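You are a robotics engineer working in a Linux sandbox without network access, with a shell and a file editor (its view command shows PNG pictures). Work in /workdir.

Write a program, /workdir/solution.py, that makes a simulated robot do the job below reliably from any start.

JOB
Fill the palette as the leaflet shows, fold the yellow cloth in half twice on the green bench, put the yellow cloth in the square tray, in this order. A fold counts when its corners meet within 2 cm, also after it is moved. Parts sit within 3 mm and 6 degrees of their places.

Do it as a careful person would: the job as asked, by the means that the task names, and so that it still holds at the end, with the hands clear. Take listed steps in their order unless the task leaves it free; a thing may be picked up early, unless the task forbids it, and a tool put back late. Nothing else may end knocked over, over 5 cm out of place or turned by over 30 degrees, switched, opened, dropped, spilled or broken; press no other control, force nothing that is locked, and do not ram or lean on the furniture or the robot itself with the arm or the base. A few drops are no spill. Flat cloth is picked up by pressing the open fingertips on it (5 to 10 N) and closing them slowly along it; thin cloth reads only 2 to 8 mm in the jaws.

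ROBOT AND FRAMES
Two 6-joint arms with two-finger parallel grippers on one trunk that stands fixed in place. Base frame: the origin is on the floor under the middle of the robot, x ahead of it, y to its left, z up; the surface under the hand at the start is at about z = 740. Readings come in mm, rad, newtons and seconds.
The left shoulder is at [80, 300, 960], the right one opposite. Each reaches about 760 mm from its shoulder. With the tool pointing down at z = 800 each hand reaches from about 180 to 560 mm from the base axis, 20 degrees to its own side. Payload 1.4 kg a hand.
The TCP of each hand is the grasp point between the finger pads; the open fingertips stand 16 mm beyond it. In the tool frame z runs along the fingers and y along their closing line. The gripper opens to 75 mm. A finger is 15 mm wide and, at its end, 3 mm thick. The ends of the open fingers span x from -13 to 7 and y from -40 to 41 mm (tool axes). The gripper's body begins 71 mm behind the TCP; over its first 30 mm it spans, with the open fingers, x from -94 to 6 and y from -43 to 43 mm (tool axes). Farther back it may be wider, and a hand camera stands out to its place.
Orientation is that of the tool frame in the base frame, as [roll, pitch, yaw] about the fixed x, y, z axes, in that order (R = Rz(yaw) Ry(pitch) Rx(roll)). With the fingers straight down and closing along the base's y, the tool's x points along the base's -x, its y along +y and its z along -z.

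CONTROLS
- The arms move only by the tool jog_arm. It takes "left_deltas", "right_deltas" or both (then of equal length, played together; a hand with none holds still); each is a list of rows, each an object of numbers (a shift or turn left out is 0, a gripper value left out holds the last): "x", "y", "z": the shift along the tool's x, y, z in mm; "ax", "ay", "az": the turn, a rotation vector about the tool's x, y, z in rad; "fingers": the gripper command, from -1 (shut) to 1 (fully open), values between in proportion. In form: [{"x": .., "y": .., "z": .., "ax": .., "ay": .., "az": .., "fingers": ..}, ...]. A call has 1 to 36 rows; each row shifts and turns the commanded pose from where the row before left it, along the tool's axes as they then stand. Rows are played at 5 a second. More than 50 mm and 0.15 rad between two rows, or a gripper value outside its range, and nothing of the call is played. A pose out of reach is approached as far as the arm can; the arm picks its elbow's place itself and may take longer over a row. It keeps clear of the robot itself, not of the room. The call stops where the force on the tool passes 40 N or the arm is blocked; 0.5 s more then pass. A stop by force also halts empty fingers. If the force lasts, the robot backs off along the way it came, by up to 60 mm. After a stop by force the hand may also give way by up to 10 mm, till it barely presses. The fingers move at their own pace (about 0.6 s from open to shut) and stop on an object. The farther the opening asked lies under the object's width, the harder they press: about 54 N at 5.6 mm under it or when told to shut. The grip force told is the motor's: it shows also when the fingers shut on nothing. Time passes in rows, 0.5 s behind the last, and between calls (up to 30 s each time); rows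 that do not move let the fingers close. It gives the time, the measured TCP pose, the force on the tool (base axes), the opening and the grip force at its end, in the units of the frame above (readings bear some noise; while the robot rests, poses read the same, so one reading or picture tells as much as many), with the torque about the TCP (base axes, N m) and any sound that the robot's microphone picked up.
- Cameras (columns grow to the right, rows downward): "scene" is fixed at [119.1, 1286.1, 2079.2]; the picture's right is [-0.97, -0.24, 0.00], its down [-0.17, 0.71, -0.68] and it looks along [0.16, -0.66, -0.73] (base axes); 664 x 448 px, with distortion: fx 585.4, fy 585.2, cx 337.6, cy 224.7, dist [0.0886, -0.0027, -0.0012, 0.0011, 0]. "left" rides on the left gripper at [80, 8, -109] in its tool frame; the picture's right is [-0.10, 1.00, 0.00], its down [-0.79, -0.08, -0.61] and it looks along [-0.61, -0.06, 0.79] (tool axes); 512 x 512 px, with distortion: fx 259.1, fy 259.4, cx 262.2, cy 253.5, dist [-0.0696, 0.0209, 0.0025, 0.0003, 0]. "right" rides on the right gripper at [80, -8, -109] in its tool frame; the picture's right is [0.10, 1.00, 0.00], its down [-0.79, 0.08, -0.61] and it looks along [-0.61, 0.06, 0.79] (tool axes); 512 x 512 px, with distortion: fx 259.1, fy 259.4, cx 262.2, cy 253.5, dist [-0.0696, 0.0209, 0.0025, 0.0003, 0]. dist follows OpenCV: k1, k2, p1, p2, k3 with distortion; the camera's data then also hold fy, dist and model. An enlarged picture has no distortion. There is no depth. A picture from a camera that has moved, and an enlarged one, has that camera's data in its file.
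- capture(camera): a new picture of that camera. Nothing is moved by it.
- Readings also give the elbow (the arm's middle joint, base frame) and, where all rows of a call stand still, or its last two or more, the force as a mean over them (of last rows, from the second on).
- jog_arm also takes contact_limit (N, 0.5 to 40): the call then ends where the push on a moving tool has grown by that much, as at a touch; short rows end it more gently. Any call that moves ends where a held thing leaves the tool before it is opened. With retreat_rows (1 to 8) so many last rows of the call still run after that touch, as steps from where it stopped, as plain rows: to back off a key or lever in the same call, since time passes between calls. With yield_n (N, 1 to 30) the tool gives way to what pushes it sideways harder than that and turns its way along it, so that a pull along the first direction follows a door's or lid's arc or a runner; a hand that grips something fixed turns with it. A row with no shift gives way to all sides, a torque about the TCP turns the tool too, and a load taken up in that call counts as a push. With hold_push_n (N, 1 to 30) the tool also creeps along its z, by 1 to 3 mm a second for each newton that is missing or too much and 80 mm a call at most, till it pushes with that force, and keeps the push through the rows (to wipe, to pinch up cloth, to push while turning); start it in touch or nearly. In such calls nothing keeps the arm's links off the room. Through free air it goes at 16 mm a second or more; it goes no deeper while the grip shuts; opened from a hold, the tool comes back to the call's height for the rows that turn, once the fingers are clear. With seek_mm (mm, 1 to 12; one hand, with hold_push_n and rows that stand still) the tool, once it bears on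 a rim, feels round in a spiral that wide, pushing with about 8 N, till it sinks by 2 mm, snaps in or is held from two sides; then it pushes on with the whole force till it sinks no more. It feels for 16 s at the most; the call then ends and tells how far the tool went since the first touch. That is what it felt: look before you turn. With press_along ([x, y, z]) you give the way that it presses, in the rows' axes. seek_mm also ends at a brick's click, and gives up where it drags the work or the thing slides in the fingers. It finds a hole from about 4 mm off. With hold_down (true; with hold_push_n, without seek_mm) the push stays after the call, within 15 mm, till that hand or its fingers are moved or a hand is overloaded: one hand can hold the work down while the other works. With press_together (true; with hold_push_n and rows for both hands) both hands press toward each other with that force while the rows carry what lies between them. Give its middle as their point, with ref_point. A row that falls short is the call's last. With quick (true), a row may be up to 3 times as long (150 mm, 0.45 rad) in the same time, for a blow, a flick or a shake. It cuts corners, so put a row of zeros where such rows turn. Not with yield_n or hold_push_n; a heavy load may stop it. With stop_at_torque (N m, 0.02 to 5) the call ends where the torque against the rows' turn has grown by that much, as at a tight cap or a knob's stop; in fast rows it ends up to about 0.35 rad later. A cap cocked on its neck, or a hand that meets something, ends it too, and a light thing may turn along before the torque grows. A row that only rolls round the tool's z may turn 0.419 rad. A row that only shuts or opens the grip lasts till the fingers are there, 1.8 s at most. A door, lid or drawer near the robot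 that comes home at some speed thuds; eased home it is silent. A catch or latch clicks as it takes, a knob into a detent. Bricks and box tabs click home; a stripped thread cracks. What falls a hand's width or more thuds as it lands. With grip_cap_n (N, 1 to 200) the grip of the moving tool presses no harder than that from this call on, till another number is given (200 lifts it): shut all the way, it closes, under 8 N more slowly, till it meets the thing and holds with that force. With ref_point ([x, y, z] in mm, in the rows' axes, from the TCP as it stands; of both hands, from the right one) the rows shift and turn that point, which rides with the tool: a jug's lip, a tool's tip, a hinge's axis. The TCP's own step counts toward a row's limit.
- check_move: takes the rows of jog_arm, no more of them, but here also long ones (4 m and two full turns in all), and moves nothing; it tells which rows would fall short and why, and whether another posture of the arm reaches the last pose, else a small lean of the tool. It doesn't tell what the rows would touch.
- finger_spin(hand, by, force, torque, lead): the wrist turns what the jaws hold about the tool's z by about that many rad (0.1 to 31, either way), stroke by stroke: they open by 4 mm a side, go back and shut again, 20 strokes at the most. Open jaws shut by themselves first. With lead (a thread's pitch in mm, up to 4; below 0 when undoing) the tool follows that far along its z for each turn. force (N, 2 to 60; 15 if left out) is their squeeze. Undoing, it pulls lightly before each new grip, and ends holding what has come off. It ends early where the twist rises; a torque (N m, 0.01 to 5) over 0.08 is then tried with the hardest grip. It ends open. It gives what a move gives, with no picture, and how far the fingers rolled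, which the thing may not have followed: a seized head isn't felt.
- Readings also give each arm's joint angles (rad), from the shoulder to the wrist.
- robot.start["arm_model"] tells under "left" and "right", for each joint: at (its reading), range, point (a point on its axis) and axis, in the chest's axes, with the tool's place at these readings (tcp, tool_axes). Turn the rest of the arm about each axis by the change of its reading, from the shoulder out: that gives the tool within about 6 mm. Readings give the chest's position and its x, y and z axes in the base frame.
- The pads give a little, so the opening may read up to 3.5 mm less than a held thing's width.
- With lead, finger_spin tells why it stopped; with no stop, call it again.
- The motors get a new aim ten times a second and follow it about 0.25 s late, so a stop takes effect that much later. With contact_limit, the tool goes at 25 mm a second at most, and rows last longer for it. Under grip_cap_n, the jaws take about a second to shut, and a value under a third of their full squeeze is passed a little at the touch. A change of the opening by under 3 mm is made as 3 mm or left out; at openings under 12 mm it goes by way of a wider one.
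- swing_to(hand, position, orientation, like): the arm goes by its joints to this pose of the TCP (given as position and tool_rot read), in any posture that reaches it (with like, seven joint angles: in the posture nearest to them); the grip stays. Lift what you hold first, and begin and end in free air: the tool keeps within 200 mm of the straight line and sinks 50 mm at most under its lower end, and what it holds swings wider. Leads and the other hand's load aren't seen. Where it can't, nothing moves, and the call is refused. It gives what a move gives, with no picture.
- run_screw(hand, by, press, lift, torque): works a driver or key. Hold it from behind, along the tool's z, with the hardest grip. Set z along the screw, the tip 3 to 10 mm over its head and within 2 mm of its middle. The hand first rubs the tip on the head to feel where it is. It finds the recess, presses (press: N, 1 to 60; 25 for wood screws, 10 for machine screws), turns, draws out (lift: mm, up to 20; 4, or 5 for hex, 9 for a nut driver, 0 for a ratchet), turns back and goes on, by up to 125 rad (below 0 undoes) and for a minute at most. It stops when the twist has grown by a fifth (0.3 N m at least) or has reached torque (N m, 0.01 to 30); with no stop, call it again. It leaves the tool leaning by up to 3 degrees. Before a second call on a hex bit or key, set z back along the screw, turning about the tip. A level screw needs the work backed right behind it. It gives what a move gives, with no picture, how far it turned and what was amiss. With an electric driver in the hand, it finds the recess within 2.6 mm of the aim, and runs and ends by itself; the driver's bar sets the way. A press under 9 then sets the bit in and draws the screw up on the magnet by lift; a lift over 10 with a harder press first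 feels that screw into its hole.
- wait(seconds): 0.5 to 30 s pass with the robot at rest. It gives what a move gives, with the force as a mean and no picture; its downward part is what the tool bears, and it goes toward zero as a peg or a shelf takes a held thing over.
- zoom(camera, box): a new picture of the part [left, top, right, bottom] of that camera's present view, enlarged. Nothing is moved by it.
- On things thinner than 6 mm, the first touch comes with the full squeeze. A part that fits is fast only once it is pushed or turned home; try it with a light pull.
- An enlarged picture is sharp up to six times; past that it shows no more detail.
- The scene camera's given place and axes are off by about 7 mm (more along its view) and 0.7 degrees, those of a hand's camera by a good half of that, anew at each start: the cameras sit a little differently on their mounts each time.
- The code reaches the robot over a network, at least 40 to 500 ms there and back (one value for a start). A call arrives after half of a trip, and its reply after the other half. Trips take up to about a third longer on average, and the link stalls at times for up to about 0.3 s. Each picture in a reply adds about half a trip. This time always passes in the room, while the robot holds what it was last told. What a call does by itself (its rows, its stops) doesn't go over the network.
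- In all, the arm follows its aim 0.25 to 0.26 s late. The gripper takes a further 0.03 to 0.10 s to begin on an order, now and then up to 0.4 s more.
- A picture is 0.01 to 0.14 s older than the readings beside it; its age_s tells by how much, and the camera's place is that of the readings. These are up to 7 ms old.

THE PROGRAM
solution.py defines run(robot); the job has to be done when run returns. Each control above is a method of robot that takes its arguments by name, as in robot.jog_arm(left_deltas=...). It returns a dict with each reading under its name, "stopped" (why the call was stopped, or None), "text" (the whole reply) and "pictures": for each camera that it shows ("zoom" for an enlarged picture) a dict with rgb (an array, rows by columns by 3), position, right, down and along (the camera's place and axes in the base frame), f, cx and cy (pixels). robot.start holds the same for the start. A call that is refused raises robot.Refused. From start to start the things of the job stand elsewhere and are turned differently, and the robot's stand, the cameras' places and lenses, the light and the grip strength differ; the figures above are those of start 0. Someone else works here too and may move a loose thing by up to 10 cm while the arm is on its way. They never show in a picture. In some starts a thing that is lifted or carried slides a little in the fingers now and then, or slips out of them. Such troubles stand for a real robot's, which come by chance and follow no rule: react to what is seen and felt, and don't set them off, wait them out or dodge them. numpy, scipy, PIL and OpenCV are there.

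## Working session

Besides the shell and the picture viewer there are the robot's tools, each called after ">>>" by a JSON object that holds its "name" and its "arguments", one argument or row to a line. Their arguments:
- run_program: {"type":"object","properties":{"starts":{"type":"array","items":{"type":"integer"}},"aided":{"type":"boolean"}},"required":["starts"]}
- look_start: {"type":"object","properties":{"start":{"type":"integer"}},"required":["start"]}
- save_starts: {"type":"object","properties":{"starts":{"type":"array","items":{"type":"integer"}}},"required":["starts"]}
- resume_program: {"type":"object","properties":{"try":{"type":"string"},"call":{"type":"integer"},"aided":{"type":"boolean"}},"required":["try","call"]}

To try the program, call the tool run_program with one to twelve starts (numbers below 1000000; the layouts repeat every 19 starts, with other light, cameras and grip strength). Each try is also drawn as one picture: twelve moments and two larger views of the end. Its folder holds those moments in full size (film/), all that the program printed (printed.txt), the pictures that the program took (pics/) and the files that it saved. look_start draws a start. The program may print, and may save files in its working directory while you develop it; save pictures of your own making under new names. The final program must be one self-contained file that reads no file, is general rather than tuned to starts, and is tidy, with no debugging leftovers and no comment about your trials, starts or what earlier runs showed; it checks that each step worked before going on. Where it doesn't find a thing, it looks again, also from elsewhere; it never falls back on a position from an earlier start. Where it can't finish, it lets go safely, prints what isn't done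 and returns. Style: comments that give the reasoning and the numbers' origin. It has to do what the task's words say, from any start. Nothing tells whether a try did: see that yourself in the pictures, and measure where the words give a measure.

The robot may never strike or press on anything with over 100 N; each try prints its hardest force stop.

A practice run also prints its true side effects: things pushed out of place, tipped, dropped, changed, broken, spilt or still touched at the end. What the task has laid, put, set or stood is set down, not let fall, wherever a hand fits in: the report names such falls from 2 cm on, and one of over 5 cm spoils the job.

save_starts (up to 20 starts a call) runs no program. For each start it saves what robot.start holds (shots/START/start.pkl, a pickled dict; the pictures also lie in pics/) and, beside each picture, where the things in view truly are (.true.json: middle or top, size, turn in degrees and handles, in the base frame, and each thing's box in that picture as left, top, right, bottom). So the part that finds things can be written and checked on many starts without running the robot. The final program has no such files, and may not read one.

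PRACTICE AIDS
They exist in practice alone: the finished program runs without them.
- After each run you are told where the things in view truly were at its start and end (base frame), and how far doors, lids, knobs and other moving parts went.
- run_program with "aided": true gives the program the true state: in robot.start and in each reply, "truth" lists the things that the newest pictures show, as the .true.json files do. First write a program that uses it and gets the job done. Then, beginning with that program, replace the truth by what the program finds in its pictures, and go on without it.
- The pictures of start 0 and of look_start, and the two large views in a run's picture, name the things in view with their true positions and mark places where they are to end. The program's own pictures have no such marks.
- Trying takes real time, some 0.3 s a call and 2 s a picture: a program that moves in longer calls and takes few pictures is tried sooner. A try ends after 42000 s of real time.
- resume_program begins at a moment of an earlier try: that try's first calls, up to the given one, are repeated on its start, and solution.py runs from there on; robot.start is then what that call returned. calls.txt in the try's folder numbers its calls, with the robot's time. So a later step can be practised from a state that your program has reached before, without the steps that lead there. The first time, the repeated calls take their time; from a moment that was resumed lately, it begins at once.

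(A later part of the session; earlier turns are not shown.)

```bash
cd /workdir && cat src/70_fold.py
```

```text
# ------------------------------------------------------------------ spreading and folding the cloth

PRESS = 7.0   # N, within the 5 to 10 that flat cloth needs
BEYOND = 6.0  # the outer finger stands on the bench this far beyond the cloth, and ploughs its rim into the jaws
ASIDE = 25.0  # an edge is held this far from its corner
FLAP = 30.0   # so much cloth goes into the jaws, and lies ahead of them once it has unrolled
LAYER = 1.0   # the cloth's thickness under a finger
ONE_LAYER = 2.85  # a loop of one layer reads 1.6 to 2.8 mm in the jaws
PARTINGS = np.array([level(angle) for angle in np.pi / 2 + 0.15 * np.arange(-8, 9)])
# More lean toward the other hand, and lean away from the robot.
EASINGS = sorted(((lean, out) for lean in np.arange(-5, 8) / 10 for out in np.arange(10) / 10), key=lambda easing: abs(easing[0]) + easing[1])


def extents(arm, T):
    """How far a hand, its wrist and its shoulder reach toward the other arm's side, for each of the PARTINGS."""
    wrist = apply(arm.read_of(T), -WRIST_TO_TCP)
    along = arm.side * np.vstack([apply(T, hand_points(42)), wrist, arm.base]) @ PARTINGS.T
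    along[-2:] -= 75  # with a gap of 35 mm, the wrists stay 10 mm farther apart than the robot demands
    return -along.min(0)


class Hold:
    """Where the fingertips are to stand at an end of the cloth, and along which heading the jaws close there."""

    def __init__(self, end, turn):
        """At a flat corner they plough the edge that leaves its diagonal at `turn`; anything else they take from both sides."""
        self.end, self.lean = end, 0.0
        if end.flat:
            self.opening, self.aside, self.across = 36.0, ASIDE, heading(end.inward) - turn
            self.tips = end.point + level(heading(end.inward) + turn) * ASIDE + level(self.across) * (self.opening / 2 - BEYOND)
        else:
            self.opening, self.aside, self.across = 44.0, 13.0, heading(end.inward) + np.pi / 2
            self.tips = end.point + end.inward * self.aside

    def moved_by(self, view):
        """How far from its place a picture from close by shows the end; None if it isn't there."""
        end = self.end
        last = outermost(view, end.point + UP * end.height, -end.inward, 32)
        if last is not None and not end.flat:
            places = yellow_near(view, last, 36) - last
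            aside = places[places @ end.inward < 17] @ level(self.across)
            last = last + level(self.across) * (aside.min() + aside.max()) / 2
            self.opening = np.clip(np.ptp(aside) + 14, 34, 56)
        return None if last is None else at_height(last - end.point, 0)


class Folder:
    """Spreads the cloth between palette and tray, folds it twice and lays it in the tray."""

    def __init__(self, rig, palette):
        self.rig, self.palette = rig, palette
        self.bench = self.tray = self.tray_home = self.cloth = None
        self.place = None  # the middle of the spread cloth
        self.hem = None    # the x of the folded cloth's near edge
        self.line = None   # the y midway between the hands that hold it
        self.holds = {}
        self.used = []     # places where the jaws have just let go of the cloth

    # ---- making room

    def make_room(self):
        """Chooses where the cloth is to lie, and slides the tray to the right of that place."""
        for _ in range(3):
            bench = self.bench = survey(self.rig, self.palette)
            self.tray = find_tray(bench.views)
            self.tray_home = self.tray if self.tray_home is None else self.tray_home
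            points = bench.grid.points(BENCH)
            self.hem = max(bench.near + 35, 285)  # nearer than that, a hand's camera meets the robot
            x, y = points[..., 0], points[..., 1]
            off_tray = np.abs(apply(inverse(self.tray), points)[..., :2]).max(2) > TRAY_HALF + 25
            board = ndimage.binary_opening(bench.wood & off_tray & (bench.to_cloth > 12), iterations=4)
            left_end = y[(bench.palette | board) & (x > 240) & (x < self.hem + SIDE) & (y > 0)].min(initial=400)
            # The tray's middle stays 50 mm from the bench's end, which pictures show up to 15 mm too far out.
            last, apart = bench.right_end + 65, TRAY_HALF + 75 + SIDE / 2
            middle = min(left_end - SIDE / 2 - 10, np.clip(last + apart, 30, 50))
            # Where the leaflet stands close, the open cloth has to lie nearer than the folded one.
            far = bench.far[abs(y[:, 0] - middle) < SIDE / 2].min()
            self.place = np.array([np.clip(far - SIDE - 10, max(bench.near + 35, 245), self.hem) + SIDE / 2, middle, BENCH])
            goal = pose([self.hem + 86, max(last, min(middle - apart, self.tray[1, 3])), TRAY_FLOOR])
            note('room', self.place, 'tray', self.tray[:3, 3], round(heading(self.tray[:3, 0]), 2), 'goal', goal[:3, 3], 'true', TRUTH['square tray']['centre'], 'end', round(bench.right_end))
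            if norm(goal[:3, 3] - self.tray[:3, 3]) < 20 and abs(heading(self.tray[:3, 0])) < 0.12:
                return
            slide_tray(self.rig, bench, self.tray, goal)
        raise Disturbed("the tray doesn't make way")

    # ---- taking hold

    def ways_to(self, arm, hold):
        """The poses, each with its cost, in which the fingers come down on a hold beside the palette and the tray."""
        ways = []
        for turn in (0, 0.2, -0.2) if hold.end.flat else (0, 0.3, -0.3, 0.6, -0.6, 0.9, -0.9):
            for cost, T in stances(self.bench, arm, hold.tips, hold.across + turn):
                fingers = apply(T, finger_points(hold.opening))
                on_palette = within(*apply(inverse(self.palette), fingers).T[:2], np.add(PALETTE_HALF, 3))
                on_wall = abs(np.abs(apply(inverse(self.tray), fingers)[:, :2]).max(1) - TRAY_HALF + 3) < 8
                if not (on_palette | on_wall).any():
                    ways.append((cost + 0.9 * abs(turn), T))
        return ways

    def grips_for(self, holds):
        """The cheapest stances ({arm: pose}) for two holds ({arm: Hold}) that leave a gap between the hands, or None."""
        costs, poses = [], []
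        for arm, hold in holds.items():
            # Each hand has to face the other's hold, or the edge between them twists.
            line = unit(holds[self.rig.other(arm)].tips - hold.tips)
            ways = [(cost, T) for cost, T in self.ways_to(arm, hold) if level(yaw_of(T)) @ line > -0.2]
            costs.append([cost for cost, _ in ways])
            poses.append([T for _, T in ways])
        if not all(poses):
            return None
        reach = [np.array([extents(arm, T) for T in each]) for arm, each in zip(holds, poses)]
        cost = np.add.outer(*costs)
        cost[(reach[0][:, None] + reach[1][None]).min(2) > -35] = np.inf
        best = np.unravel_index(cost.argmin(), cost.shape)
        return {arm: each[index] for arm, each, index in zip(holds, poses, best)} if cost[best] < np.inf else None

    def pairs(self):
        """Pairs of ends, the likeliest neighbouring corners first: (holds, 1 if the cloth lies on the robot's side of them, else -1)."""
        cloth, pairs = self.cloth, []
        ends = cloth.ends()
        for left, right in ((a, b) for a in ends for b in ends if a.point[1] > b.point[1] + 60):
            line = right.point - left.point
            beyond = np.mean((cloth.points - left.point) @ np.cross(UP, line) > 0)
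            # Neighbours are at most a side apart, and have most of the cloth on one side of their line.
            cost = 3.5 * max(0, min(beyond, 1 - beyond) - 0.2) + 4 * (norm(line) > SIDE + 25) - norm(line) / 180
            cost += 1.2 * max(0, abs(heading(line) + np.pi / 2) - 0.4)
            # A pleat or twist that was held only falls out when the cloth hangs from its other ends.
            cost += sum(0.9 * any(norm(end.point - point) < 70 for point in self.used) - end.merit for end in (left, right))
            way = 1 if beyond < 0.5 else -1
            pairs.append((cost, {self.rig.left: Hold(left, way * np.pi / 4), self.rig.right: Hold(right, -way * np.pi / 4)}, way))
        return [pair[1:] for pair in sorted(pairs, key=lambda pair: pair[0])]

    def catch(self, arm, T, hold):
        """Pinches an end of the cloth, after a close look at it, till the jaws hold it."""
        rig = self.rig
        for attempt in range(3):
            rig.move(arm, above(arm, BENCH + 40, T), opening=hold.opening)
            moved = hold.moved_by(rig.look(arm, hold.end.point, 140))
            note('  sight', arm.name, hold.end.flat, hold.end.point, moved, 'true', min(own() - hold.end.point, key=norm), 'log', len(LOG) - 1)
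            if moved is None:
                self.used.append(hold.end.point)
                raise Disturbed("the cloth isn't where it was")
            T, hold.end.point = eased(arm, shifted(T, moved)), hold.end.point + moved
            pinch(rig, arm, T, hold.opening, PRESS)
            slid, w0 = tips_of(arm.pose) - tips_of(T), arm.width
            rig.play({arm: [above(arm, BENCH + 22, arm.pose)]}, step=10)
            note('  pinch', arm.name, 'slid', slid, 'w', w0, arm.width, 'lean', round(np.arccos(-T[2, 2]), 2), 'yaw', round(yaw_of(T) / DEG), 'held', min(apply(inverse(arm.pose), own()), key=norm))
            if arm.width > 1.2:
                hold.lean = np.arcsin(T[:3, 2] @ level(yaw_of(T)))
                self.holds[arm] = hold
                return
            rig.fingers([arm], 30, 2)
            rig.move(arm, above(arm, BENCH + 40, arm.pose), step=15)
            T, hold.opening = shifted(T, (level(hold.across) if hold.end.flat else hold.end.inward) * 3), hold.opening + 6
        raise Disturbed("the jaws don't catch the cloth")

    def take(self, grips, holds):
        """Brings the hands in from their own sides, and takes both holds, the doubtful one first."""
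        wide = {arm: arm.within_reach(shifted(T, [0, arm.side * 50, 110])) for arm, T in grips.items()}
        self.rig.move_both({arm: [above(arm), wide[arm], above(arm, BENCH + 70, T)] for arm, T in grips.items()}, opening=40)
        self.holds = {}
        for arm in sorted(grips, key=lambda arm: holds[arm].end.flat):
            self.catch(arm, grips[arm], holds[arm])

    def let_go(self, arms, opening=30):
        self.rig.fingers(arms, opening, 2)
        self.rig.move_both({arm: [above(arm, tips_of(arm.pose)[2] + 45, arm.pose)] for arm in arms}, step=20)

    def put_down(self):
        """After a mishap: lowers what the hands still hold onto the middle of the bench, and lets go of it."""
        rig = self.rig
        holding = [arm for arm in rig.arms if arm.opening == 0 and arm.width > 0.3 and tips_of(arm.pose)[2] > BENCH + 60]
        if holding:
            half = np.clip(self.span() / 2, 90, 120) if len(holding) == 2 else 0
            if len(holding) == 1:
                idle = rig.other(holding[0])
                rig.move(idle, above(idle), parked(idle), opening=40)
            rig.play({arm: [leaning(arm, self.place + [x, arm.side * half, up], -arm.side * (np.pi / 2 if half else 0), 0.03)
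                            for x, up in ((-100, 240), (60, 25))] for arm in holding}, step=30)
        self.let_go(rig.arms)

    def span(self):
        return norm(tips_of(self.rig.left.pose) - tips_of(self.rig.right.pose))

    def holding(self, arm, tips, along=0.0):
        """A hand's pose with the cloth between it and the other one; the held edge is square to the heading `along`."""
        for more, out in EASINGS:
            T = on_tips(tips, rot_y(-out) @ hand_down(along - arm.side * np.pi / 2, max(self.holds[arm].lean, 0.1) + more))
            if self.bench.allows(arm, T, BENCH + 38, 0.05, 0) and extents(arm, T)[len(PARTINGS) // 2] + arm.side * self.line < -17:
                return T
        raise Disturbed("the cloth's place is out of reach")

    def carry(self, half, *stations, step=25, **options):
        """Both hands go through stations (x, height over the bench), `half` to each side of the line."""
        self.rig.move_both({arm: [self.holding(arm, np.array([x, self.line + arm.side * half, BENCH + up])) for x, up in stations]
                            for arm in self.rig.arms}, step=step, loaded=True, **options)
        if min(arm.width for arm in self.rig.arms) < 0.3:
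            raise Disturbed("the cloth slipped out of a hand")

    def hang(self, x):
        """Lifts the cloth clear of the bench and draws its held edge out; gives half the distance between the hands."""
        rig, holds = self.rig, self.holds.values()
        self.line = self.place[1] - sum(arm.side * hold.aside for arm, hold in self.holds.items()) / 2
        # Between two flat corners the edge's length is known, and it needn't be pulled taut.
        slack = SIDE - norm(np.subtract(*[hold.end.point for hold in holds]))
        most = (self.span() + max(0, slack)) / 2 + 2 if all(hold.end.flat for hold in holds) else SIDE / 2
        half = most if slack < 20 and most < SIDE / 2 else max(80, self.span() / 2 - 8)
        middle = np.mean([tips_of(arm.pose) for arm in rig.arms], axis=0)
        rig.move_both({arm: [above(arm, BENCH + 70, arm.pose)] for arm in rig.arms}, step=25)
        self.carry(half, (np.clip(middle[0], 330, 430), 190), (x, SIDE + 5), step=35)
        # The joints give about 1.5 mm a newton, so hands that stay 5 mm behind pull with some 3 N.
        while half - self.span() / 2 < 5.5 and half < most:
            half = min(half + 13, most)
            self.carry(half, (x, SIDE + 5))
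        report('  hang'); note('  half', round(self.span() / 2), round(most))
        return min(half, self.span() / 2 + 1)

    # ---- spreading

    def swing(self, half, hem, way, *stations):
        """Swings the hanging cloth down away from the robot (way 1) or toward it, so that it trails out flat behind x = hem."""
        self.carry(half, (hem - way * 30, 310), step=35)
        self.rig.wait(0.5)
        # A hem that touches down steeply or slowly may roll under.
        self.carry(half, *[(hem + way * along, up) for along, up in ((60, 275), *stations)], step=45, quick=True)

    def lay_out(self, half, way):
        """Lays all of the hanging cloth down, and lets go; a far hem is kept within easy reach."""
        hem = self.place[0] - SIDE / 2 if way > 0 else min(self.place[0] + SIDE / 2, 565)
        self.swing(half, hem, way, (190, 150), (250, 65))
        self.carry(half, (hem + way * 280, 30), step=30)
        report('  laid')
        self.used = [tips_of(arm.pose) for arm in self.rig.arms]
        self.let_go(self.rig.arms)

    # ---- the first fold

    def near_edge(self):
        """The holds for the first fold, if the cloth lies open with two neighbouring corners toward the robot; else None."""
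        frame = self.cloth.frame()
        left, right = (self.cloth.corner_near(point, 45) for point in (frame[3], frame[0]))
        if self.cloth.area < 0.72 * SIDE ** 2 or not (left and right):
            return None
        line = right.point - left.point
        if max(left.doubt, right.doubt) > 3 or not -20 < norm(line) - SIDE < 20:
            return None
        return {arm: Hold(End(corner.point, level(heading(line) + turn), 1, True, corner.height), -arm.side * np.pi / 4)
                for arm, corner, turn in zip(self.rig.arms, (left, right), (np.pi / 4, 3 * np.pi / 4))}

    def sight_hem(self, guesses, reach):
        """Each hand's picture of the hem's corner on its side, with that corner; None if one isn't there."""
        seen = {}
        for arm, guess in guesses.items():
            view = self.rig.look(arm, guess, 170)
            seen[arm] = view, outermost(view, guess, unit([-1, arm.side, 0]), reach)
        return None if any(corner is None for _, corner in seen.values()) else seen

    def over_hem(self, corners, half, *stations, step=20):
        """Both hands go through stations (distance behind the line of the hem's corners, height over the bench)."""
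        left, right = self.rig.arms
        along = heading(corners[left] - corners[right]) - np.pi / 2
        middle = at_height(corners[left] + corners[right], 2 * BENCH) / 2
        paths = {arm: [self.holding(arm, middle + rot_z(along) @ [behind, arm.side * half, up], along) for behind, up in stations] for arm in (left, right)}
        self.rig.move_both(paths, step=step)
        return {arm: path[-1] for arm, path in paths.items()}

    def lay_hem(self, half):
        """Lays the lower half of the hanging cloth away from the robot, and comes back over it; gives the hem's corners or None."""
        arms, hem = self.rig.arms, self.hem
        self.swing(half, hem, 1, (160, 155))
        self.carry(half, (hem + 215, 100), (hem + 185, 112), (hem + 148, 110), step=24)
        report('  back')
        first = self.sight_hem({arm: np.array([hem + 5, self.place[1] + arm.side * SIDE / 2, BENCH]) for arm in arms}, 60)
        if first is None:
            note('  no hem'); return None
        corners = {arm: corner for arm, (_, corner) in first.items()}
        line = corners[arms[0]] - corners[arms[1]]
        if abs(norm(line) - SIDE) > 18 or abs(line[0]) > 55:
            note('  bad hem', line); return None
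        # Cloth doesn't slide on cloth, so the fold has to roll to its place while the upper half is still in the air.
        self.over_hem(corners, half, (95, 100), DEV_TAUT)
        second = self.sight_hem(corners, 32)
        if second is None:
            note('  no hem 2'); return None
        corners = {arm: crossing([first[arm], second[arm]])[0] for arm in arms}
        report('  near'); DEV_HEM(corners)
        return corners if max(corner[2] for corner in corners.values()) < BENCH + 28 else None

    def fold_once(self, half):
        """Lays the lower half of the hanging cloth on the bench and the upper half onto it; tells whether it could."""
        rig = self.rig
        for _ in range(3):
            corners = self.lay_hem(half)
            if corners:
                break
            self.carry(half, (self.hem + 140, 200), (self.hem + 20, SIDE + 20), step=35)
            rig.wait(1.0)
        else:
            return False
        # Let go at this height, the edge unrolls before it lands; lower, its rim would stick and leave a ridge.
        rig.settle(self.over_hem(corners, half, (FLAP + DEV_H / 8 - 4, DEV_H), step=14), 2.5, 1)
        report('  over'); note('   tips', [tips_of(arm.pose) for arm in rig.arms]); rig.look(rig.right, corners[rig.right], 170)
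        self.let_go(rig.arms, DEV_W)
        return True

    # ---- the second fold, and the tray

    def sideways(self, arm, tips, way, pitch=0.0, lean=0.0):
        """A hand's pose with the jaws closing along `way`, and pitched toward it; more, or leant outward, where the reach needs it."""
        for more, out in EASINGS:
            T = pitched(on_tips(tips, hand_down(heading(way) - np.pi / 2, lean + out)), way, pitch + arm.side * more)
            if more >= 0 and self.bench.allows(arm, T, BENCH + 30, 0.05, 24):
                return T
        raise Disturbed("a point is out of reach")

    def ploughing(self, arm, rim, way, opening, lean):
        """The level stance from which a hand ploughs a rim, leant outward as far as the whole stroke needs."""
        for out, turn in sorted(((out, turn) for out in np.arange(15) / 20 for turn in np.arange(6) * -0.15), key=lambda each: each[0] - 1.5 * each[1]):
            closing = level(heading(way) + turn)
            T = on_tips(rim + closing * (opening / 2 - BEYOND + 6 * turn), hand_down(heading(closing) - np.pi / 2, lean + out))
            # Under the push, the hand may give some millimetres toward the robot.
            stroke = [pitched(shifted(T, closing * go + [-5, 0, up]), -closing, tilt) for go, up, tilt in ((-3, -5, 0.07), (-3, 12, 0.07), (opening / 4, 0, 0.17))]
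            if all(self.bench.allows(arm, each, BENCH + 25, 0.04, opening) for each in stroke):
                return T
        raise Disturbed("the cloth's rim is out of reach")

    def plough(self, arm, corner, along, way, opening, layers, least, lean=0.0):
        """Takes all layers at the cloth's right edge, `along` it from a corner; `way` points into the cloth. Gives the corner as it lay."""
        rig = self.rig
        for _ in range(3):
            T = self.ploughing(arm, corner + along, way, opening, lean)
            rig.move(arm, above(arm, BENCH + 45, T), opening=opening)
            view = rig.look(arm, corner + along, 200); c0 = corner
            if norm(along) > 0:
                corner = outermost(view, corner, -unit(way + unit(along)), 45)
            rim = None if corner is None else outermost(view, corner + along, -way, 40, 8)
            if rim is None:
                raise Disturbed("the cloth isn't where it was")
            corner = at_height(corner, BENCH)
            rim = corner + along + way * ((rim - corner - along) @ way)
            note('  rim', arm.name, 'corner', corner, corner - c0, 'rim', rim, 'log', len(LOG) - 1); before = own()
            T = self.ploughing(arm, rim, way, opening, lean)
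            pinch(rig, arm, T, opening, PRESS + 2, level(yaw_of(T) + np.pi / 2), LAYER * layers)
            note('  PLOUGH', opening, 'slid', tips_of(arm.pose) - tips_of(T), 'w', arm.width, 'lean', round(np.arccos(-T[2, 2]), 2), round(yaw_of(T), 2), (own() - before).astype(int).tolist(), 'held', apply(inverse(arm.pose), own()).astype(int).tolist())
            if arm.width > least:
                return corner
            self.let_go([arm])
            opening += 6
        raise Disturbed("the jaws don't catch the cloth")

    def fold_again(self):
        """Turns the right half of the doubled cloth over onto the left half, like a page."""
        rig, frame = self.rig, self.cloth.frame()
        left, right = rig.arms
        way = unit(frame[2] + frame[3] - frame[0] - frame[1])
        far = np.cross(way, UP)
        lower = self.cloth.corner_near(frame[3], 30)
        lower = frame[3] + UP * 6 if lower is None else lower.point + UP * np.clip(lower.height, 0, 20)
        waiting = self.sideways(right, frame[1] - way * 130 + UP * 110, way, 0, -0.3)
        rig.move_both({left: [above(left), self.sideways(left, frame[0] + way * 60 + far * 30 + UP * 110, way)],
                       right: [above(right), waiting]}, opening=40)
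        starts = {}
        for arm in (left, right)[::DEV_ORDER]:
            if arm is left:
                corner = self.plough(left, frame[0], far * DEV_ALONG, way, DEV_BITE, 2, 1.5)
            else:
                self.plough(right, frame[1], -far * 22, way, 38, 2, 1.5, -0.3)
            starts[arm] = at_height(tips_of(arm.pose), BENCH)
            # Pitched, the first hand makes room for the second one.
            pitch = 0.85 if arm is left else -0.85 if len(starts) == 1 else -0.1
            lifted = self.sideways(arm, starts[arm] + way * 8 + UP * (30 if arm is left else 26), way, pitch, 0 if arm is left else -0.3)
            rig.move(arm, above(arm, BENCH + 14, arm.pose), lifted, step=15)
            report('  lifted')
        # The ploughs draw the strip along by as much as the hand came to meet it.
        lower = lower + way * ((starts[left] - lower) @ way + SIDE - DEV_BITE + BEYOND + 3)
        note('   pred', lower)

        def over(short, up):
            """The hands' poses `short` of where the cloth in their jaws would end on the lower corners."""
            poses = {}
            for arm, start in starts.items():
                flap = np.clip(SIDE - (lower - start) @ way, 20, 50)
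                end = at_height(lower, BENCH) - way * flap + far * ((start - corner) @ far)
                share = 1 - short / (SIDE - 2 * FLAP)
                turns = (0.85 + 0.1 * share, 0.0) if arm is left else (-0.3 - 0.1 * share, 0.3 * share - 0.2)
                poses[arm] = self.sideways(arm, start + share * (end - start) + UP * up, way, *turns)
            return poses

        def go(*stations, step=22):
            rig.move_both({arm: [over(*station)[arm] for station in stations] for arm in rig.arms}, step=step)
            if min(left.width, right.width) < 1:
                raise Disturbed("the cloth slipped out of a hand")

        # The fold rolls only one way, so the page stays some 12 mm slack till the lower corners have been seen.
        go((215, 62)); report('  up'); rig.look(left, corner, 220)
        go((170, 95), (120, 105), (75, 100), (48, 80), (36, 60))
        seen = outermost(rig.look(left, lower, 220), lower, unit(way - far), 50)
        report('  close'); note('   lower', lower, 'seen', seen, 'log', len(LOG) - 1)
        lower = lower if seen is None else seen
        note('   flap', [round(SIDE - (lower - start) @ way) for start in (starts[left], starts[right])])
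        last = (DEV_SHORT, DEV_H2)
        go((DEV_SHORT + 10, 44), last, step=12)
        rig.settle(over(*last), 2.5, 1)
        report('  over'); note('   tips', [tips_of(arm.pose) for arm in rig.arms]); rig.look(left, lower, 200)
        # The left hand draws back along its fingers, which unrolls the loop that it held.
        rig.fingers([right], 24, 2)
        rig.move(right, shifted(right.pose, UP * 8 - right.pose[:3, 2] * 40), step=12)
        rig.fingers([left], DEV_W2, 2); report('  open')
        rig.move(left, shifted(left.pose, way * 45 + UP * 10), step=10)
        report('  free')
        rig.move_both({arm: [above(arm, BENCH + 100, shifted(arm.pose, way * arm.side * 30))] for arm in starts})
        return lower

    def put_in_tray(self):
        """Takes the folded cloth by its last fold, where no corner is, and draws it over the tray's wall."""
        rig, arm, frame = self.rig, self.rig.right, self.cloth.frame()
        way, across = unit(frame[2] + frame[3] - frame[0] - frame[1]), self.tray[:3, 1]
        rig.move_both({rig.left: [above(rig.left), parked(rig.left)], arm: [above(arm), self.sideways(arm, (frame[0] + frame[1]) / 2 + UP * 110, way)]})
        self.plough(arm, (frame[0] + frame[1]) / 2, np.zeros(3), way, 46, 4, 5.6)
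        start = at_height(tips_of(arm.pose), BENCH)
        rig.move(arm, self.sideways(arm, start - way * 10 + UP * 35, way), step=15)
        report('  lifted'); scene_at(rig, start, 380)
        stations = [(TRAY_HALF + 40, 50), (TRAY_HALF - 20, 55), (-35, 45), (-58, 15)]
        rig.move(arm, *[self.sideways(arm, self.tray[:3, 3] + across * along + UP * up, across) for along, up in stations[:2]], step=22)
        report('  wall')
        rig.move(arm, *[self.sideways(arm, self.tray[:3, 3] + across * along + UP * up, across) for along, up in stations[2:]], step=16)
        report('  laid'); note('   tips', tips_of(arm.pose), 'tray', self.tray[:3, 3], TRUTH['square tray']['centre'], 'w', arm.width)
        self.let_go([arm], 26)
```

```bash
cd /workdir && cat src/10_base.py src/20_view.py
```

```text
import cv2
import numpy as np
from scipy import ndimage
from scipy.optimize import least_squares
from scipy.spatial.transform import Rotation

# Lengths are in mm and angles in rad. A pose is a 4 x 4 matrix in the base frame.
DEG = np.pi / 180
UP = np.array([0.0, 0.0, 1.0])
BENCH = 740.0  # height of the bench top; the calibration takes it as its datum


class GiveUp(Exception):
    """A step can't be done."""


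class Disturbed(Exception):
    """A move didn't run as planned; the step has to look again and start over."""


# ------------------------------------------------------------------ geometry

def rot_x(a):
    c, s = np.cos(a), np.sin(a)
    return np.array([[1, 0, 0], [0, c, -s], [0, s, c]])


def rot_y(a):
    c, s = np.cos(a), np.sin(a)
    return np.array([[c, 0, s], [0, 1, 0], [-s, 0, c]])


def rot_z(a):
    c, s = np.cos(a), np.sin(a)
    return np.array([[c, -s, 0], [s, c, 0], [0, 0, 1]])


def rot(vector):
    return cv2.Rodrigues(np.array(vector, float))[0]


def rot_vector(R):
    return Rotation.from_matrix(R).as_rotvec()


def pose(p=(0, 0, 0), R=np.eye(3)):
    T = np.eye(4)
    T[:3, :3], T[:3, 3] = R, p
    return T


def inverse(T):
    return pose(-T[:3, :3].T @ T[:3, 3], T[:3, :3].T)


def apply(T, points):
    return np.asarray(points, float) @ T[:3, :3].T + T[:3, 3]


def shifted(T, by):
    return pose(T[:3, 3] + by, T[:3, :3])


def norm(v):
    return np.linalg.norm(v, axis=-1)


def unit(v):
    v = np.asarray(v, float)
    return v / np.maximum(norm(v), 1e-9)[..., None]


def heading(v):
    return np.arctan2(v[1], v[0])


def level(angle):
    """The level unit vector with that heading."""
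    return np.array([np.cos(angle), np.sin(angle), 0.0])


def wrap(angle):
    return (angle + np.pi) % (2 * np.pi) - np.pi


def at_height(xy, z):
    return np.array([xy[0], xy[1], z], float)


def hand_down(yaw, lean=0.0, toward=None):
    """Fingers down with the camera looking along `yaw`, then leant so that they point `toward` a heading."""
    toward = yaw if toward is None else toward
    return rot_z(toward) @ rot_y(-lean) @ rot_z(yaw - toward) @ rot_y(np.pi)


# ------------------------------------------------------------------ the arms

# Link lengths of robot.start["arm_model"], brought to zero angles. Joints: base yaw, three
# parallel pitches, wrist yaw, roll. The left arm is the mirror image of the right one.
UPPER_ARM, FOREARM, WRIST, SHOULDER_OUT = 264.0, np.array([-60.0, 0, 245.0]), 74.0, 20.0
WRIST_TO_TCP = np.array([44.0, 0, 166.3])
# The joints' ranges. The arm is straight at an elbow angle of 0.24 rad; near that it jitters and may flip.
JOINT_LOW = np.array([-2.5, -1.53, 0.45, -1.53, -1.53, -2.05])
JOINT_HIGH = np.array([2.5, 2.05, 3.05, 1.53, 1.53, 2.05])
ROW_MM, ROW_RAD, CALL_ROWS = 45.0, 0.135, 36  # just inside the limits of jog_arm
ROW_JOINT = 0.16  # what a joint follows in one row without falling behind
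JAW = 75.0
# What the calibration expects of an arm (see Arm.set_errors), and the spread about it.
USUAL_ERRORS = np.r_[np.zeros(6), np.array([0.3, 0.1, 0.9]) * DEG, np.zeros(9)]
ERROR_SPREAD = np.r_[np.array([0.7, 0.6, 0.6, 2.0, 2.0, 3.0, 0.3, 0.3, 0.3]) * DEG,
                     np.full(3, 4.0), np.full(3, 0.4 * DEG), np.full(3, 4.0)]


def hand_points(opening):
    """Outermost points of a hand (tool axes): four of the fingertips, then finger roots, camera and wrist motors."""
    tip, root = opening / 2 + 2.5, max(43, opening / 2 + 30)
    return np.array([[x, side * y, z] for x, y, z in
                     [(6, tip, 16), (-4, tip, 16), (10, root, -68), (-94, root, -68), (98, 22, -95), (98, 22, -130),
                      (-95, 45, -170), (5, 45, -170), (-95, 45, -280), (5, 45, -280)] for side in (-1, 1)], float)


class Arm:
    """Kinematics of one arm, and the map between the poses that are read and the true ones."""

    def __init__(self, name, start):
        self.name = name
        self.side = 1 if name == "left" else -1
        self.base = np.array([60.0, 300.0 * self.side, 960.0])
        self.update(start)
        self.aim = self.read                # the commanded pose, in the terms of the readings
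        self.opening = self.width           # the commanded opening
        self.given_mount = inverse(self.read) @ camera_pose(start["pictures"][name])
        self.white_balance = np.ones(3, np.float32)
        self.set_errors(USUAL_ERRORS)
        self.lens = View(start["pictures"][name], self)

    def update(self, reply):
        turn = Rotation.from_euler("xyz", reply[self.name + "_tool_rot"]).as_matrix()
        self.read = pose(reply[self.name + "_position"], turn)
        self.width = reply[self.name + "_gripper_width"]
        self.force = np.array(reply[self.name + "_ft_force"])

    def set_errors(self, errors):
        """Six joint zero errors, three sags, the camera's shift and turn, and the TCP's error amid its work space."""
        self.errors = errors
        middle = self.joints(pose(self.base + [330, 0, -160], hand_down(0)))
        self.offset = errors[15:18] + (self.forward(middle) - self.forward(middle + self.bend(middle)))[:3, 3]
        self.mount = pose(self.given_mount[:3, 3] + errors[9:12], rot(errors[12:15]) @ self.given_mount[:3, :3])

    def bend(self, q):
        """How far the links stand from their motors: a zero error, and a sag that grows with the lever."""
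        upper, fore, hand = np.sin(q[1]), np.sin(q[1] + q[2] - 0.24), np.sin(q[1] + q[2] + q[3])
        levers = [0, upper + 0.6 * fore + 0.2 * hand - 0.8, fore + 0.3 * hand - 0.9, hand, 0, 0]
        return self.errors[:6] + np.r_[0, self.errors[6:9], 0, 0] * levers

    def forward(self, q):
        pitch = np.cumsum(q[1:4])
        wrist = (rot_y(pitch[0]) @ UP * UPPER_ARM + rot_y(pitch[1]) @ FOREARM
                 + rot_y(pitch[2]) @ UP * WRIST + [SHOULDER_OUT, 0, 0])
        R = rot_z(q[0]) @ rot_y(pitch[2]) @ rot_x(q[4]) @ rot_z(q[5])
        return pose(self.base + rot_z(q[0]) @ wrist + R @ WRIST_TO_TCP, R)

    def joints(self, T):
        """The elbow-up joint angles of a pose; too far away, they are those of the straight arm."""
        wrist = T[:3, 3] - T[:3, :3] @ WRIST_TO_TCP - self.base
        yaw = heading(wrist)
        M = rot_z(-yaw) @ T[:3, :3]
        pitch = np.arctan2(M[0, 2], M[2, 2]) % (2 * np.pi)
        out = norm(wrist[:2]) - SHOULDER_OUT - WRIST * np.sin(pitch)
        up = wrist[2] - WRIST * np.cos(pitch)
        fore = norm(FOREARM)
        bow = np.arccos(np.clip((out ** 2 + up ** 2 - UPPER_ARM ** 2 - fore ** 2) / (2 * UPPER_ARM * fore), -1, 1))
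        shoulder = np.arctan2(out, up) - np.arctan2(fore * np.sin(bow), UPPER_ARM + fore * np.cos(bow))
        elbow = bow + np.arctan2(-FOREARM[0], FOREARM[2])
        return np.array([yaw, shoulder, elbow, pitch - shoulder - elbow,
                         -np.arcsin(np.clip(M[1, 2], -1, 1)), np.arctan2(M[1, 0], M[1, 1])])

    def true_of(self, read):
        q = self.joints(read)
        return shifted(self.forward(q + self.bend(q)), self.offset)

    def motors_for(self, T):
        q = self.joints(shifted(T, -self.offset))
        return q - self.bend(q - self.bend(q))

    def read_of(self, T):
        return self.forward(self.motors_for(T))

    def slack(self, T):
        """How far (rad) the nearest joint is from its end at a true pose; below 0 it is out of reach."""
        q = self.joints(shifted(T, -self.offset))
        both = np.array([q, q - self.bend(q)])  # the links have their stops, the motors their ranges
        # Near the straight arm, the elbow turns about three times as fast as the other joints.
        return min((both - JOINT_LOW).min(), (JOINT_HIGH - both).min(), (q[2] - JOINT_LOW[2]) / 3)

    def within_reach(self, T):
        """A waypoint in free air, or the nearest that the joints allow."""
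        if self.slack(T) > 0.02:
            return T
        q = np.clip(self.joints(shifted(T, -self.offset)), JOINT_LOW + 0.12, JOINT_HIGH - 0.12)
        return shifted(self.forward(q), self.offset)

    @property
    def pose(self):
        return self.true_of(self.read)

    @property
    def goal(self):
        """The true pose that the present command stands for."""
        return self.true_of(self.aim)

    def between(self, start, q_end, share):
        """A straight line for the TCP, with the turn of a move by joints, which never winds the wrist up."""
        q_start = self.joints(start)
        by_joints = self.forward(q_start + share * (q_end - q_start))
        straight = pose((1 - share) * start[:3, 3] + share * self.forward(q_end)[:3, 3], by_joints[:3, :3])
        for part in np.linspace(1, 0, 11):
            T = shifted(by_joints, part * (straight[:3, 3] - by_joints[:3, 3]))
            q = self.joints(T)
            if np.all(q > JOINT_LOW) and np.all(q < JOINT_HIGH):
                break
        return T


class Rig:
    """The robot: moves in true poses, and pictures with true camera poses."""

    def __init__(self, robot):
        self.robot = robot
        self.left, self.right = Arm("left", robot.start), Arm("right", robot.start)
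        self.arms = (self.left, self.right)
        self.moved = False

    def other(self, arm):
        return self.right if arm is self.left else self.left

    def take(self, reply):
        for arm in self.arms:
            arm.update(reply)
        return reply

    def wait(self, seconds=0.5):
        self.take(self.robot.wait(seconds=seconds))

    def rest(self):
        """Waits till the hands stand still. Once they were seen to swing, one calm reading may be chance."""
        needed = int(self.moved)
        for _ in range(12):
            if needed == 0:
                break
            before = [arm.read for arm in self.arms]
            self.wait()
            gone = max(norm(arm.read[:3, 3] - T[:3, 3]) for arm, T in zip(self.arms, before))
            needed = needed - 1 if gone < 0.5 else 1 + (gone > 1.5)
        self.moved = False

    def send(self, rows, **options):
        """Plays rows ({arm: list}); gives why they were stopped, or None."""
        self.moved = True
        for first in range(0, len(next(iter(rows.values()))), CALL_ROWS):
            deltas = {arm.name + "_deltas": part[first:first + CALL_ROWS] for arm, part in rows.items()}
            reply = self.take(self.robot.jog_arm(**deltas, **options))
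            if reply["stopped"] or "out of reach" in reply["text"]:
                return reply["stopped"] or "the hand fell short"
        return None

    def play(self, paths, step=ROW_MM, opening=None, loaded=False, **options):
        """Moves the arms together through true poses ({arm: [poses]}), `step` mm a row at most.

        `loaded` tells that the hands are meant to end held back by something.
        """
        aims = {arm: [arm.aim] for arm in paths}
        for ends in zip(*paths.values()):
            if any(arm.slack(T) < 0 for arm, T in zip(paths, ends)):
                raise Disturbed("a pose is out of reach")
            goals = [arm.motors_for(T) for arm, T in zip(paths, ends)]
            count = 1
            while True:
                legs = [[aims[arm][-1]] + [arm.between(aims[arm][-1], q, (i + 1) / count) for i in range(count)]
                        for arm, q in zip(paths, goals)]
                steps = [inverse(a) @ b for leg in legs for a, b in zip(leg, leg[1:])]
                turns = [np.abs(np.diff([arm.joints(T) for T in leg], axis=0)).max() for arm, leg in zip(paths, legs)]
                excess = max(max(norm(d[:3, 3]) / step, norm(rot_vector(d[:3, :3])) / ROW_RAD) for d in steps)
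                excess = max(excess, min(max(turns) / ROW_JOINT, 30 / count)) / (3 if options.get("quick") else 1)
                if excess <= 1:
                    break
                count = int(np.ceil(count * excess))
            for arm, leg in zip(paths, legs):
                aims[arm] += leg[1:]
        rows = {}
        for arm, chain in aims.items():
            if opening is not None:
                arm.opening = opening
            steps = [inverse(a) @ b for a, b in zip(chain, chain[1:])]
            rows[arm] = [row(d[:3, 3], rot_vector(d[:3, :3]), arm.opening) for d in steps]
        stopped = self.send(rows, **options)
        for arm, chain in aims.items():
            # The robot doesn't tell its command, and shifts it at stops and after pressing. In free
            # air the tool rests within 5 mm of it, so the readings draw the belief back.
            miss = inverse(chain[-1]) @ arm.read
            share = 1.0 if stopped else 0.0 if loaded else 1.0 if norm(miss[:3, 3]) > 7 else 0.4
            arm.aim = chain[-1] @ pose(share * miss[:3, 3], rot(share * rot_vector(miss[:3, :3])))
        return stopped

    def move_both(self, paths, **options):
        stopped = self.play(paths, **options)
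        if stopped:
            raise Disturbed(stopped)

    def move(self, arm, *path, **options):
        self.move_both({arm: list(path)}, **options)

    def settle(self, goals, within=1.5, tries=4):
        """Takes out what the joints' friction leaves between the hands and their poses ({arm: pose})."""
        for _ in range(tries):
            off = {arm: [T] for arm, T in goals.items() if norm(T[:3, 3] - arm.pose[:3, 3]) > within}
            if not off:
                return
            for arm in off:
                arm.aim = arm.read
            self.move_both(off)

    def fingers(self, arms, opening, rows=1, **options):
        """Brings the jaws to an opening, evenly over so many rows."""
        steps = {arm: [{"fingers": finger_command(w)} for w in np.linspace(arm.opening, opening, rows + 1)[1:]] for arm in arms}
        for arm in arms:
            arm.opening = opening
        return self.send(steps, **options)

    def look(self, arm, point=None, span=None):
        """A picture of a hand's camera; with a point, enlarged so that it is `span` mm wide there."""
        self.rest()  # a picture is older than the pose that comes with it
        if point is None:
            picture = self.robot.capture(camera=arm.name)["pictures"][arm.name]
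        else:
            local = apply(inverse(arm.pose @ arm.mount), point)
            half = np.clip(span / 2 * arm.lens.focal[0] / norm(local), 43, 255)
            middle = np.clip(arm.lens.pixels(local), half, 512 - half)
            box = [int(v) for v in (*(middle - half), *(middle + half))]
            picture = self.robot.zoom(camera=arm.name, box=box)["pictures"]["zoom"]
        arm.read = camera_pose(picture) @ inverse(arm.given_mount)
        return View(picture, arm)


def finger_command(opening):
    return float(np.clip(2 * opening / JAW - 1, -1, 1))


def row(shift, turn, opening):
    return dict(zip(("x", "y", "z", "ax", "ay", "az", "fingers"), map(float, [*shift, *turn, finger_command(opening)])))


def camera_pose(picture):
    axes = np.column_stack([picture["right"], picture["down"], picture["along"]])
    return pose(picture["position"], Rotation.from_matrix(axes).as_matrix())


# ------------------------------------------------------------------ pictures

# A finger as two convex parts (tool axes, y from its pad outward), and the outline of the hand's
# body as its camera sees it; both measured on pictures of one hand taken by the other.
FINGER = [np.array([[6, 0, 16], [6, 2.5, 16], [-4, 0, 16], [-4, 2.5, 16], [8, 0, -10], [8, 6.5, -10],
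                    [-25, 0, -10], [-25, 6.5, -10]], float),
          np.array([[8, 0, -10], [8, 6.5, -10], [-25, 0, -10], [-25, 6.5, -10], [10, 0, -68], [10, 30, -68],
                    [-85, 0, -68], [-85, 30, -68]], float)]
BODY_OUTLINE = np.array([[x, y, z] for x in (6, -85) for y in (-58, 58) for z in (-72, -115)], float)


class View:
    """A picture of a hand's camera with its lens and its true pose."""

    def __init__(self, picture, arm):
        self.rgb = picture["rgb"]
        self.focal = np.array([picture["f"], picture.get("fy", picture["f"])], float)
        self.centre = np.array([picture["cx"], picture["cy"]], float)
        self.dist = np.array(picture.get("dist", np.zeros(5)), float)
        self.arm, self.read, self.width = arm, arm.read, arm.width
        self.colour = self.rgb * arm.white_balance

    @property
    def pose(self):
        return self.arm.true_of(self.read) @ self.arm.mount

    def pixels(self, local):
        """Pixels of points that are given in the camera's frame."""
        depth = np.maximum(local[..., 2], 1.0)
        x, y = local[..., 0] / depth, local[..., 1] / depth
        k1, k2, p1, p2, k3 = self.dist
        r = np.minimum(x * x + y * y, 4.0)
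        gain = 1 + r * (k1 + r * (k2 + r * k3))
        bent = [x * gain + 2 * p1 * x * y + p2 * (r + 2 * x * x), y * gain + p1 * (r + 2 * y * y) + 2 * p2 * x * y]
        return np.stack(bent, -1) * self.focal + self.centre

    def project(self, points):
        return self.pixels(apply(inverse(self.pose), points))

    def local_rays(self, pixels):
        K = np.array([[self.focal[0], 0, self.centre[0]], [0, self.focal[1], self.centre[1]], [0, 0, 1]])
        flat = cv2.undistortPointsIter(np.array(pixels, float).reshape(-1, 1, 2), K, self.dist, None, None,
                                       (cv2.TERM_CRITERIA_COUNT, 12, 0)).reshape(-1, 2)
        return np.column_stack([flat, np.ones(len(flat))]).reshape(np.shape(pixels)[:-1] + (3,))

    def on_plane(self, pixels, z):
        T = self.pose
        rays = self.local_rays(pixels) @ T[:3, :3].T
        return T[:3, 3] + rays * (z - T[2, 3]) / np.minimum(rays[..., 2:], -0.05)

    def inside(self, pixels, margin=2):
        return np.all((pixels > margin) & (pixels < np.array(self.rgb.shape[1::-1]) - 1 - margin), axis=-1)

    def silhouette(self, local, margin):
        """Mask of the convex hull of points in the camera's frame, grown by `margin` pixels."""
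        mask = np.zeros(self.rgb.shape[:2], np.uint8)
        hull = cv2.convexHull(np.clip(self.pixels(local), -5000, 5000).round().astype(np.int32))
        cv2.fillConvexPoly(mask, hull, 1)
        cv2.polylines(mask, [hull], True, 1, max(1, int(round(2 * margin))))
        return mask > 0

    def clear_of_hand(self, margin=1.5):
        """Mask of the pixels that the camera's own hand doesn't hide; the margin is in mm."""
        to_camera = inverse(self.arm.mount)
        parts = [BODY_OUTLINE] + [(part + [0, self.width / 2, 0]) * [1, side, 1] for part in FINGER for side in (-1, 1)]
        return ~np.any([self.silhouette(apply(to_camera, part), margin * self.focal[0] / 140) for part in parts], axis=0)

    def from_above(self, image, grid, z):
        """An image of this view as it lies on a level plane; 0 where the view doesn't reach."""
        pixels = self.project(grid.points(z)).astype(np.float32)
        return cv2.remap(image.astype(np.float32), pixels[..., 0], pixels[..., 1], cv2.INTER_LINEAR)


class Grid:
    """A map of the bench: columns run along the base's x, rows along its y."""

    def __init__(self, low, high, cell):
        self.low, self.cell = np.array(low[:2], float), cell
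        self.shape = tuple(np.ceil((np.array(high[:2]) - self.low) / cell).astype(int)[::-1] + 1)

    def points(self, z):
        rows, columns = np.indices(self.shape)
        return np.dstack([self.low[0] + columns * self.cell, self.low[1] + rows * self.cell, np.full(self.shape, z)])

    def place(self, cells):
        """Base x, y of (column, row)."""
        return self.low + np.asarray(cells, float) * self.cell

    def cells(self, points):
        return (np.asarray(points, float)[..., :2] - self.low) / self.cell

    def sample(self, image, points):
        return sample(image, self.cells(points))


def sample(image, pixels):
    return ndimage.map_coordinates(np.asarray(image, np.float32), [pixels[..., 1], pixels[..., 0]], order=1, mode="nearest")


def blur(image, sigma):
    return cv2.GaussianBlur(np.asarray(image, np.float32), (0, 0), sigma)


def rectangle_edges(middle, half, z, spacing):
    """Points along a level rectangle's sides, clear of its corners, and their outward normals."""
    points, normals = [], []
    for axis in (0, 1):
        for sign in (-1, 1):
            span = half[1 - axis] - 2
            for along in np.linspace(-span, span, max(2, int(2 * span / spacing))):
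                normal = np.eye(3)[axis] * sign
                points.append(at_height(middle, z) + normal * half[axis] + np.eye(3)[1 - axis] * along)
                normals.append(normal)
    return np.array(points), np.array(normals)


def find_edges(image, pixels, directions, reach):
    """The steepest rise along each direction within `reach` pixels: its offset and its height."""
    span = np.arange(-reach - 1, reach + 1.01, 0.5)
    values = sample(image, pixels[:, None] + directions[:, None] * span[:, None])
    rise, middle = values[:, 4:] - values[:, :-4], span[2:-2]
    peak, each = np.clip(rise.argmax(1), 1, rise.shape[1] - 2), np.arange(len(pixels))
    before, top, after = rise[each, peak - 1], rise[each, peak], rise[each, peak + 1]
    fraction = np.clip(0.5 * (before - after) / np.minimum(before - 2 * top + after, -1e-6), -1, 1)
    return middle[peak] + 0.5 * fraction, top


def fit_edges(view, image, T, points, normals, reaches, least_rise, usable=None, prior=None):
    """Refines a thing's pose T in the camera's frame, till its edges lie where the image rises along their normals.

    `prior` holds the tolerated shifts and turns of the first guess, in the thing's axes. Gives
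    the pose and, for each point, whether an edge was found there.
    """
    tangents = np.cross(normals, UP)
    guess = T
    for reach in reaches:
        pixels = view.pixels(apply(T, points))
        across = unit(view.pixels(apply(T, points + tangents)) - pixels)[:, ::-1] * [1, -1]
        across *= np.sign(((view.pixels(apply(T, points + normals)) - pixels) * across).sum(1))[:, None]
        offset, rise = find_edges(image, pixels, across, reach)
        seen = (rise > least_rise) & view.inside(pixels)
        if usable is not None:
            seen &= sample(usable, pixels) > 0.99
        if seen.sum() < 8:
            return guess, np.zeros(len(points), bool)
        target = pixels + across * offset[:, None]

        def misses(change):
            moved = T @ pose(change[:3], rot(change[3:]))
            return ((view.pixels(apply(moved, points)) - target) * across).sum(1)

        for _ in range(4):
            miss = misses(np.zeros(6))
            slopes = np.column_stack([(misses(1e-4 * e) - miss) / 1e-4 for e in np.eye(6)])
            weights = seen / (1 + (miss / (reach / 5)) ** 2)
            gone = inverse(guess) @ T
            hold = np.full(6, 1e-6) if prior is None else 1 / np.square(prior)
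            change = -np.linalg.solve(slopes.T @ (slopes * weights[:, None]) + np.diag(hold),
                                      slopes.T @ (weights * miss) + hold * np.r_[gone[:3, 3], rot_vector(gone[:3, :3])])
            T = T @ pose(change[:3], rot(change[3:]))
    return T, seen & (np.abs(misses(np.zeros(6))) < 0.4 * reaches[-1])
```

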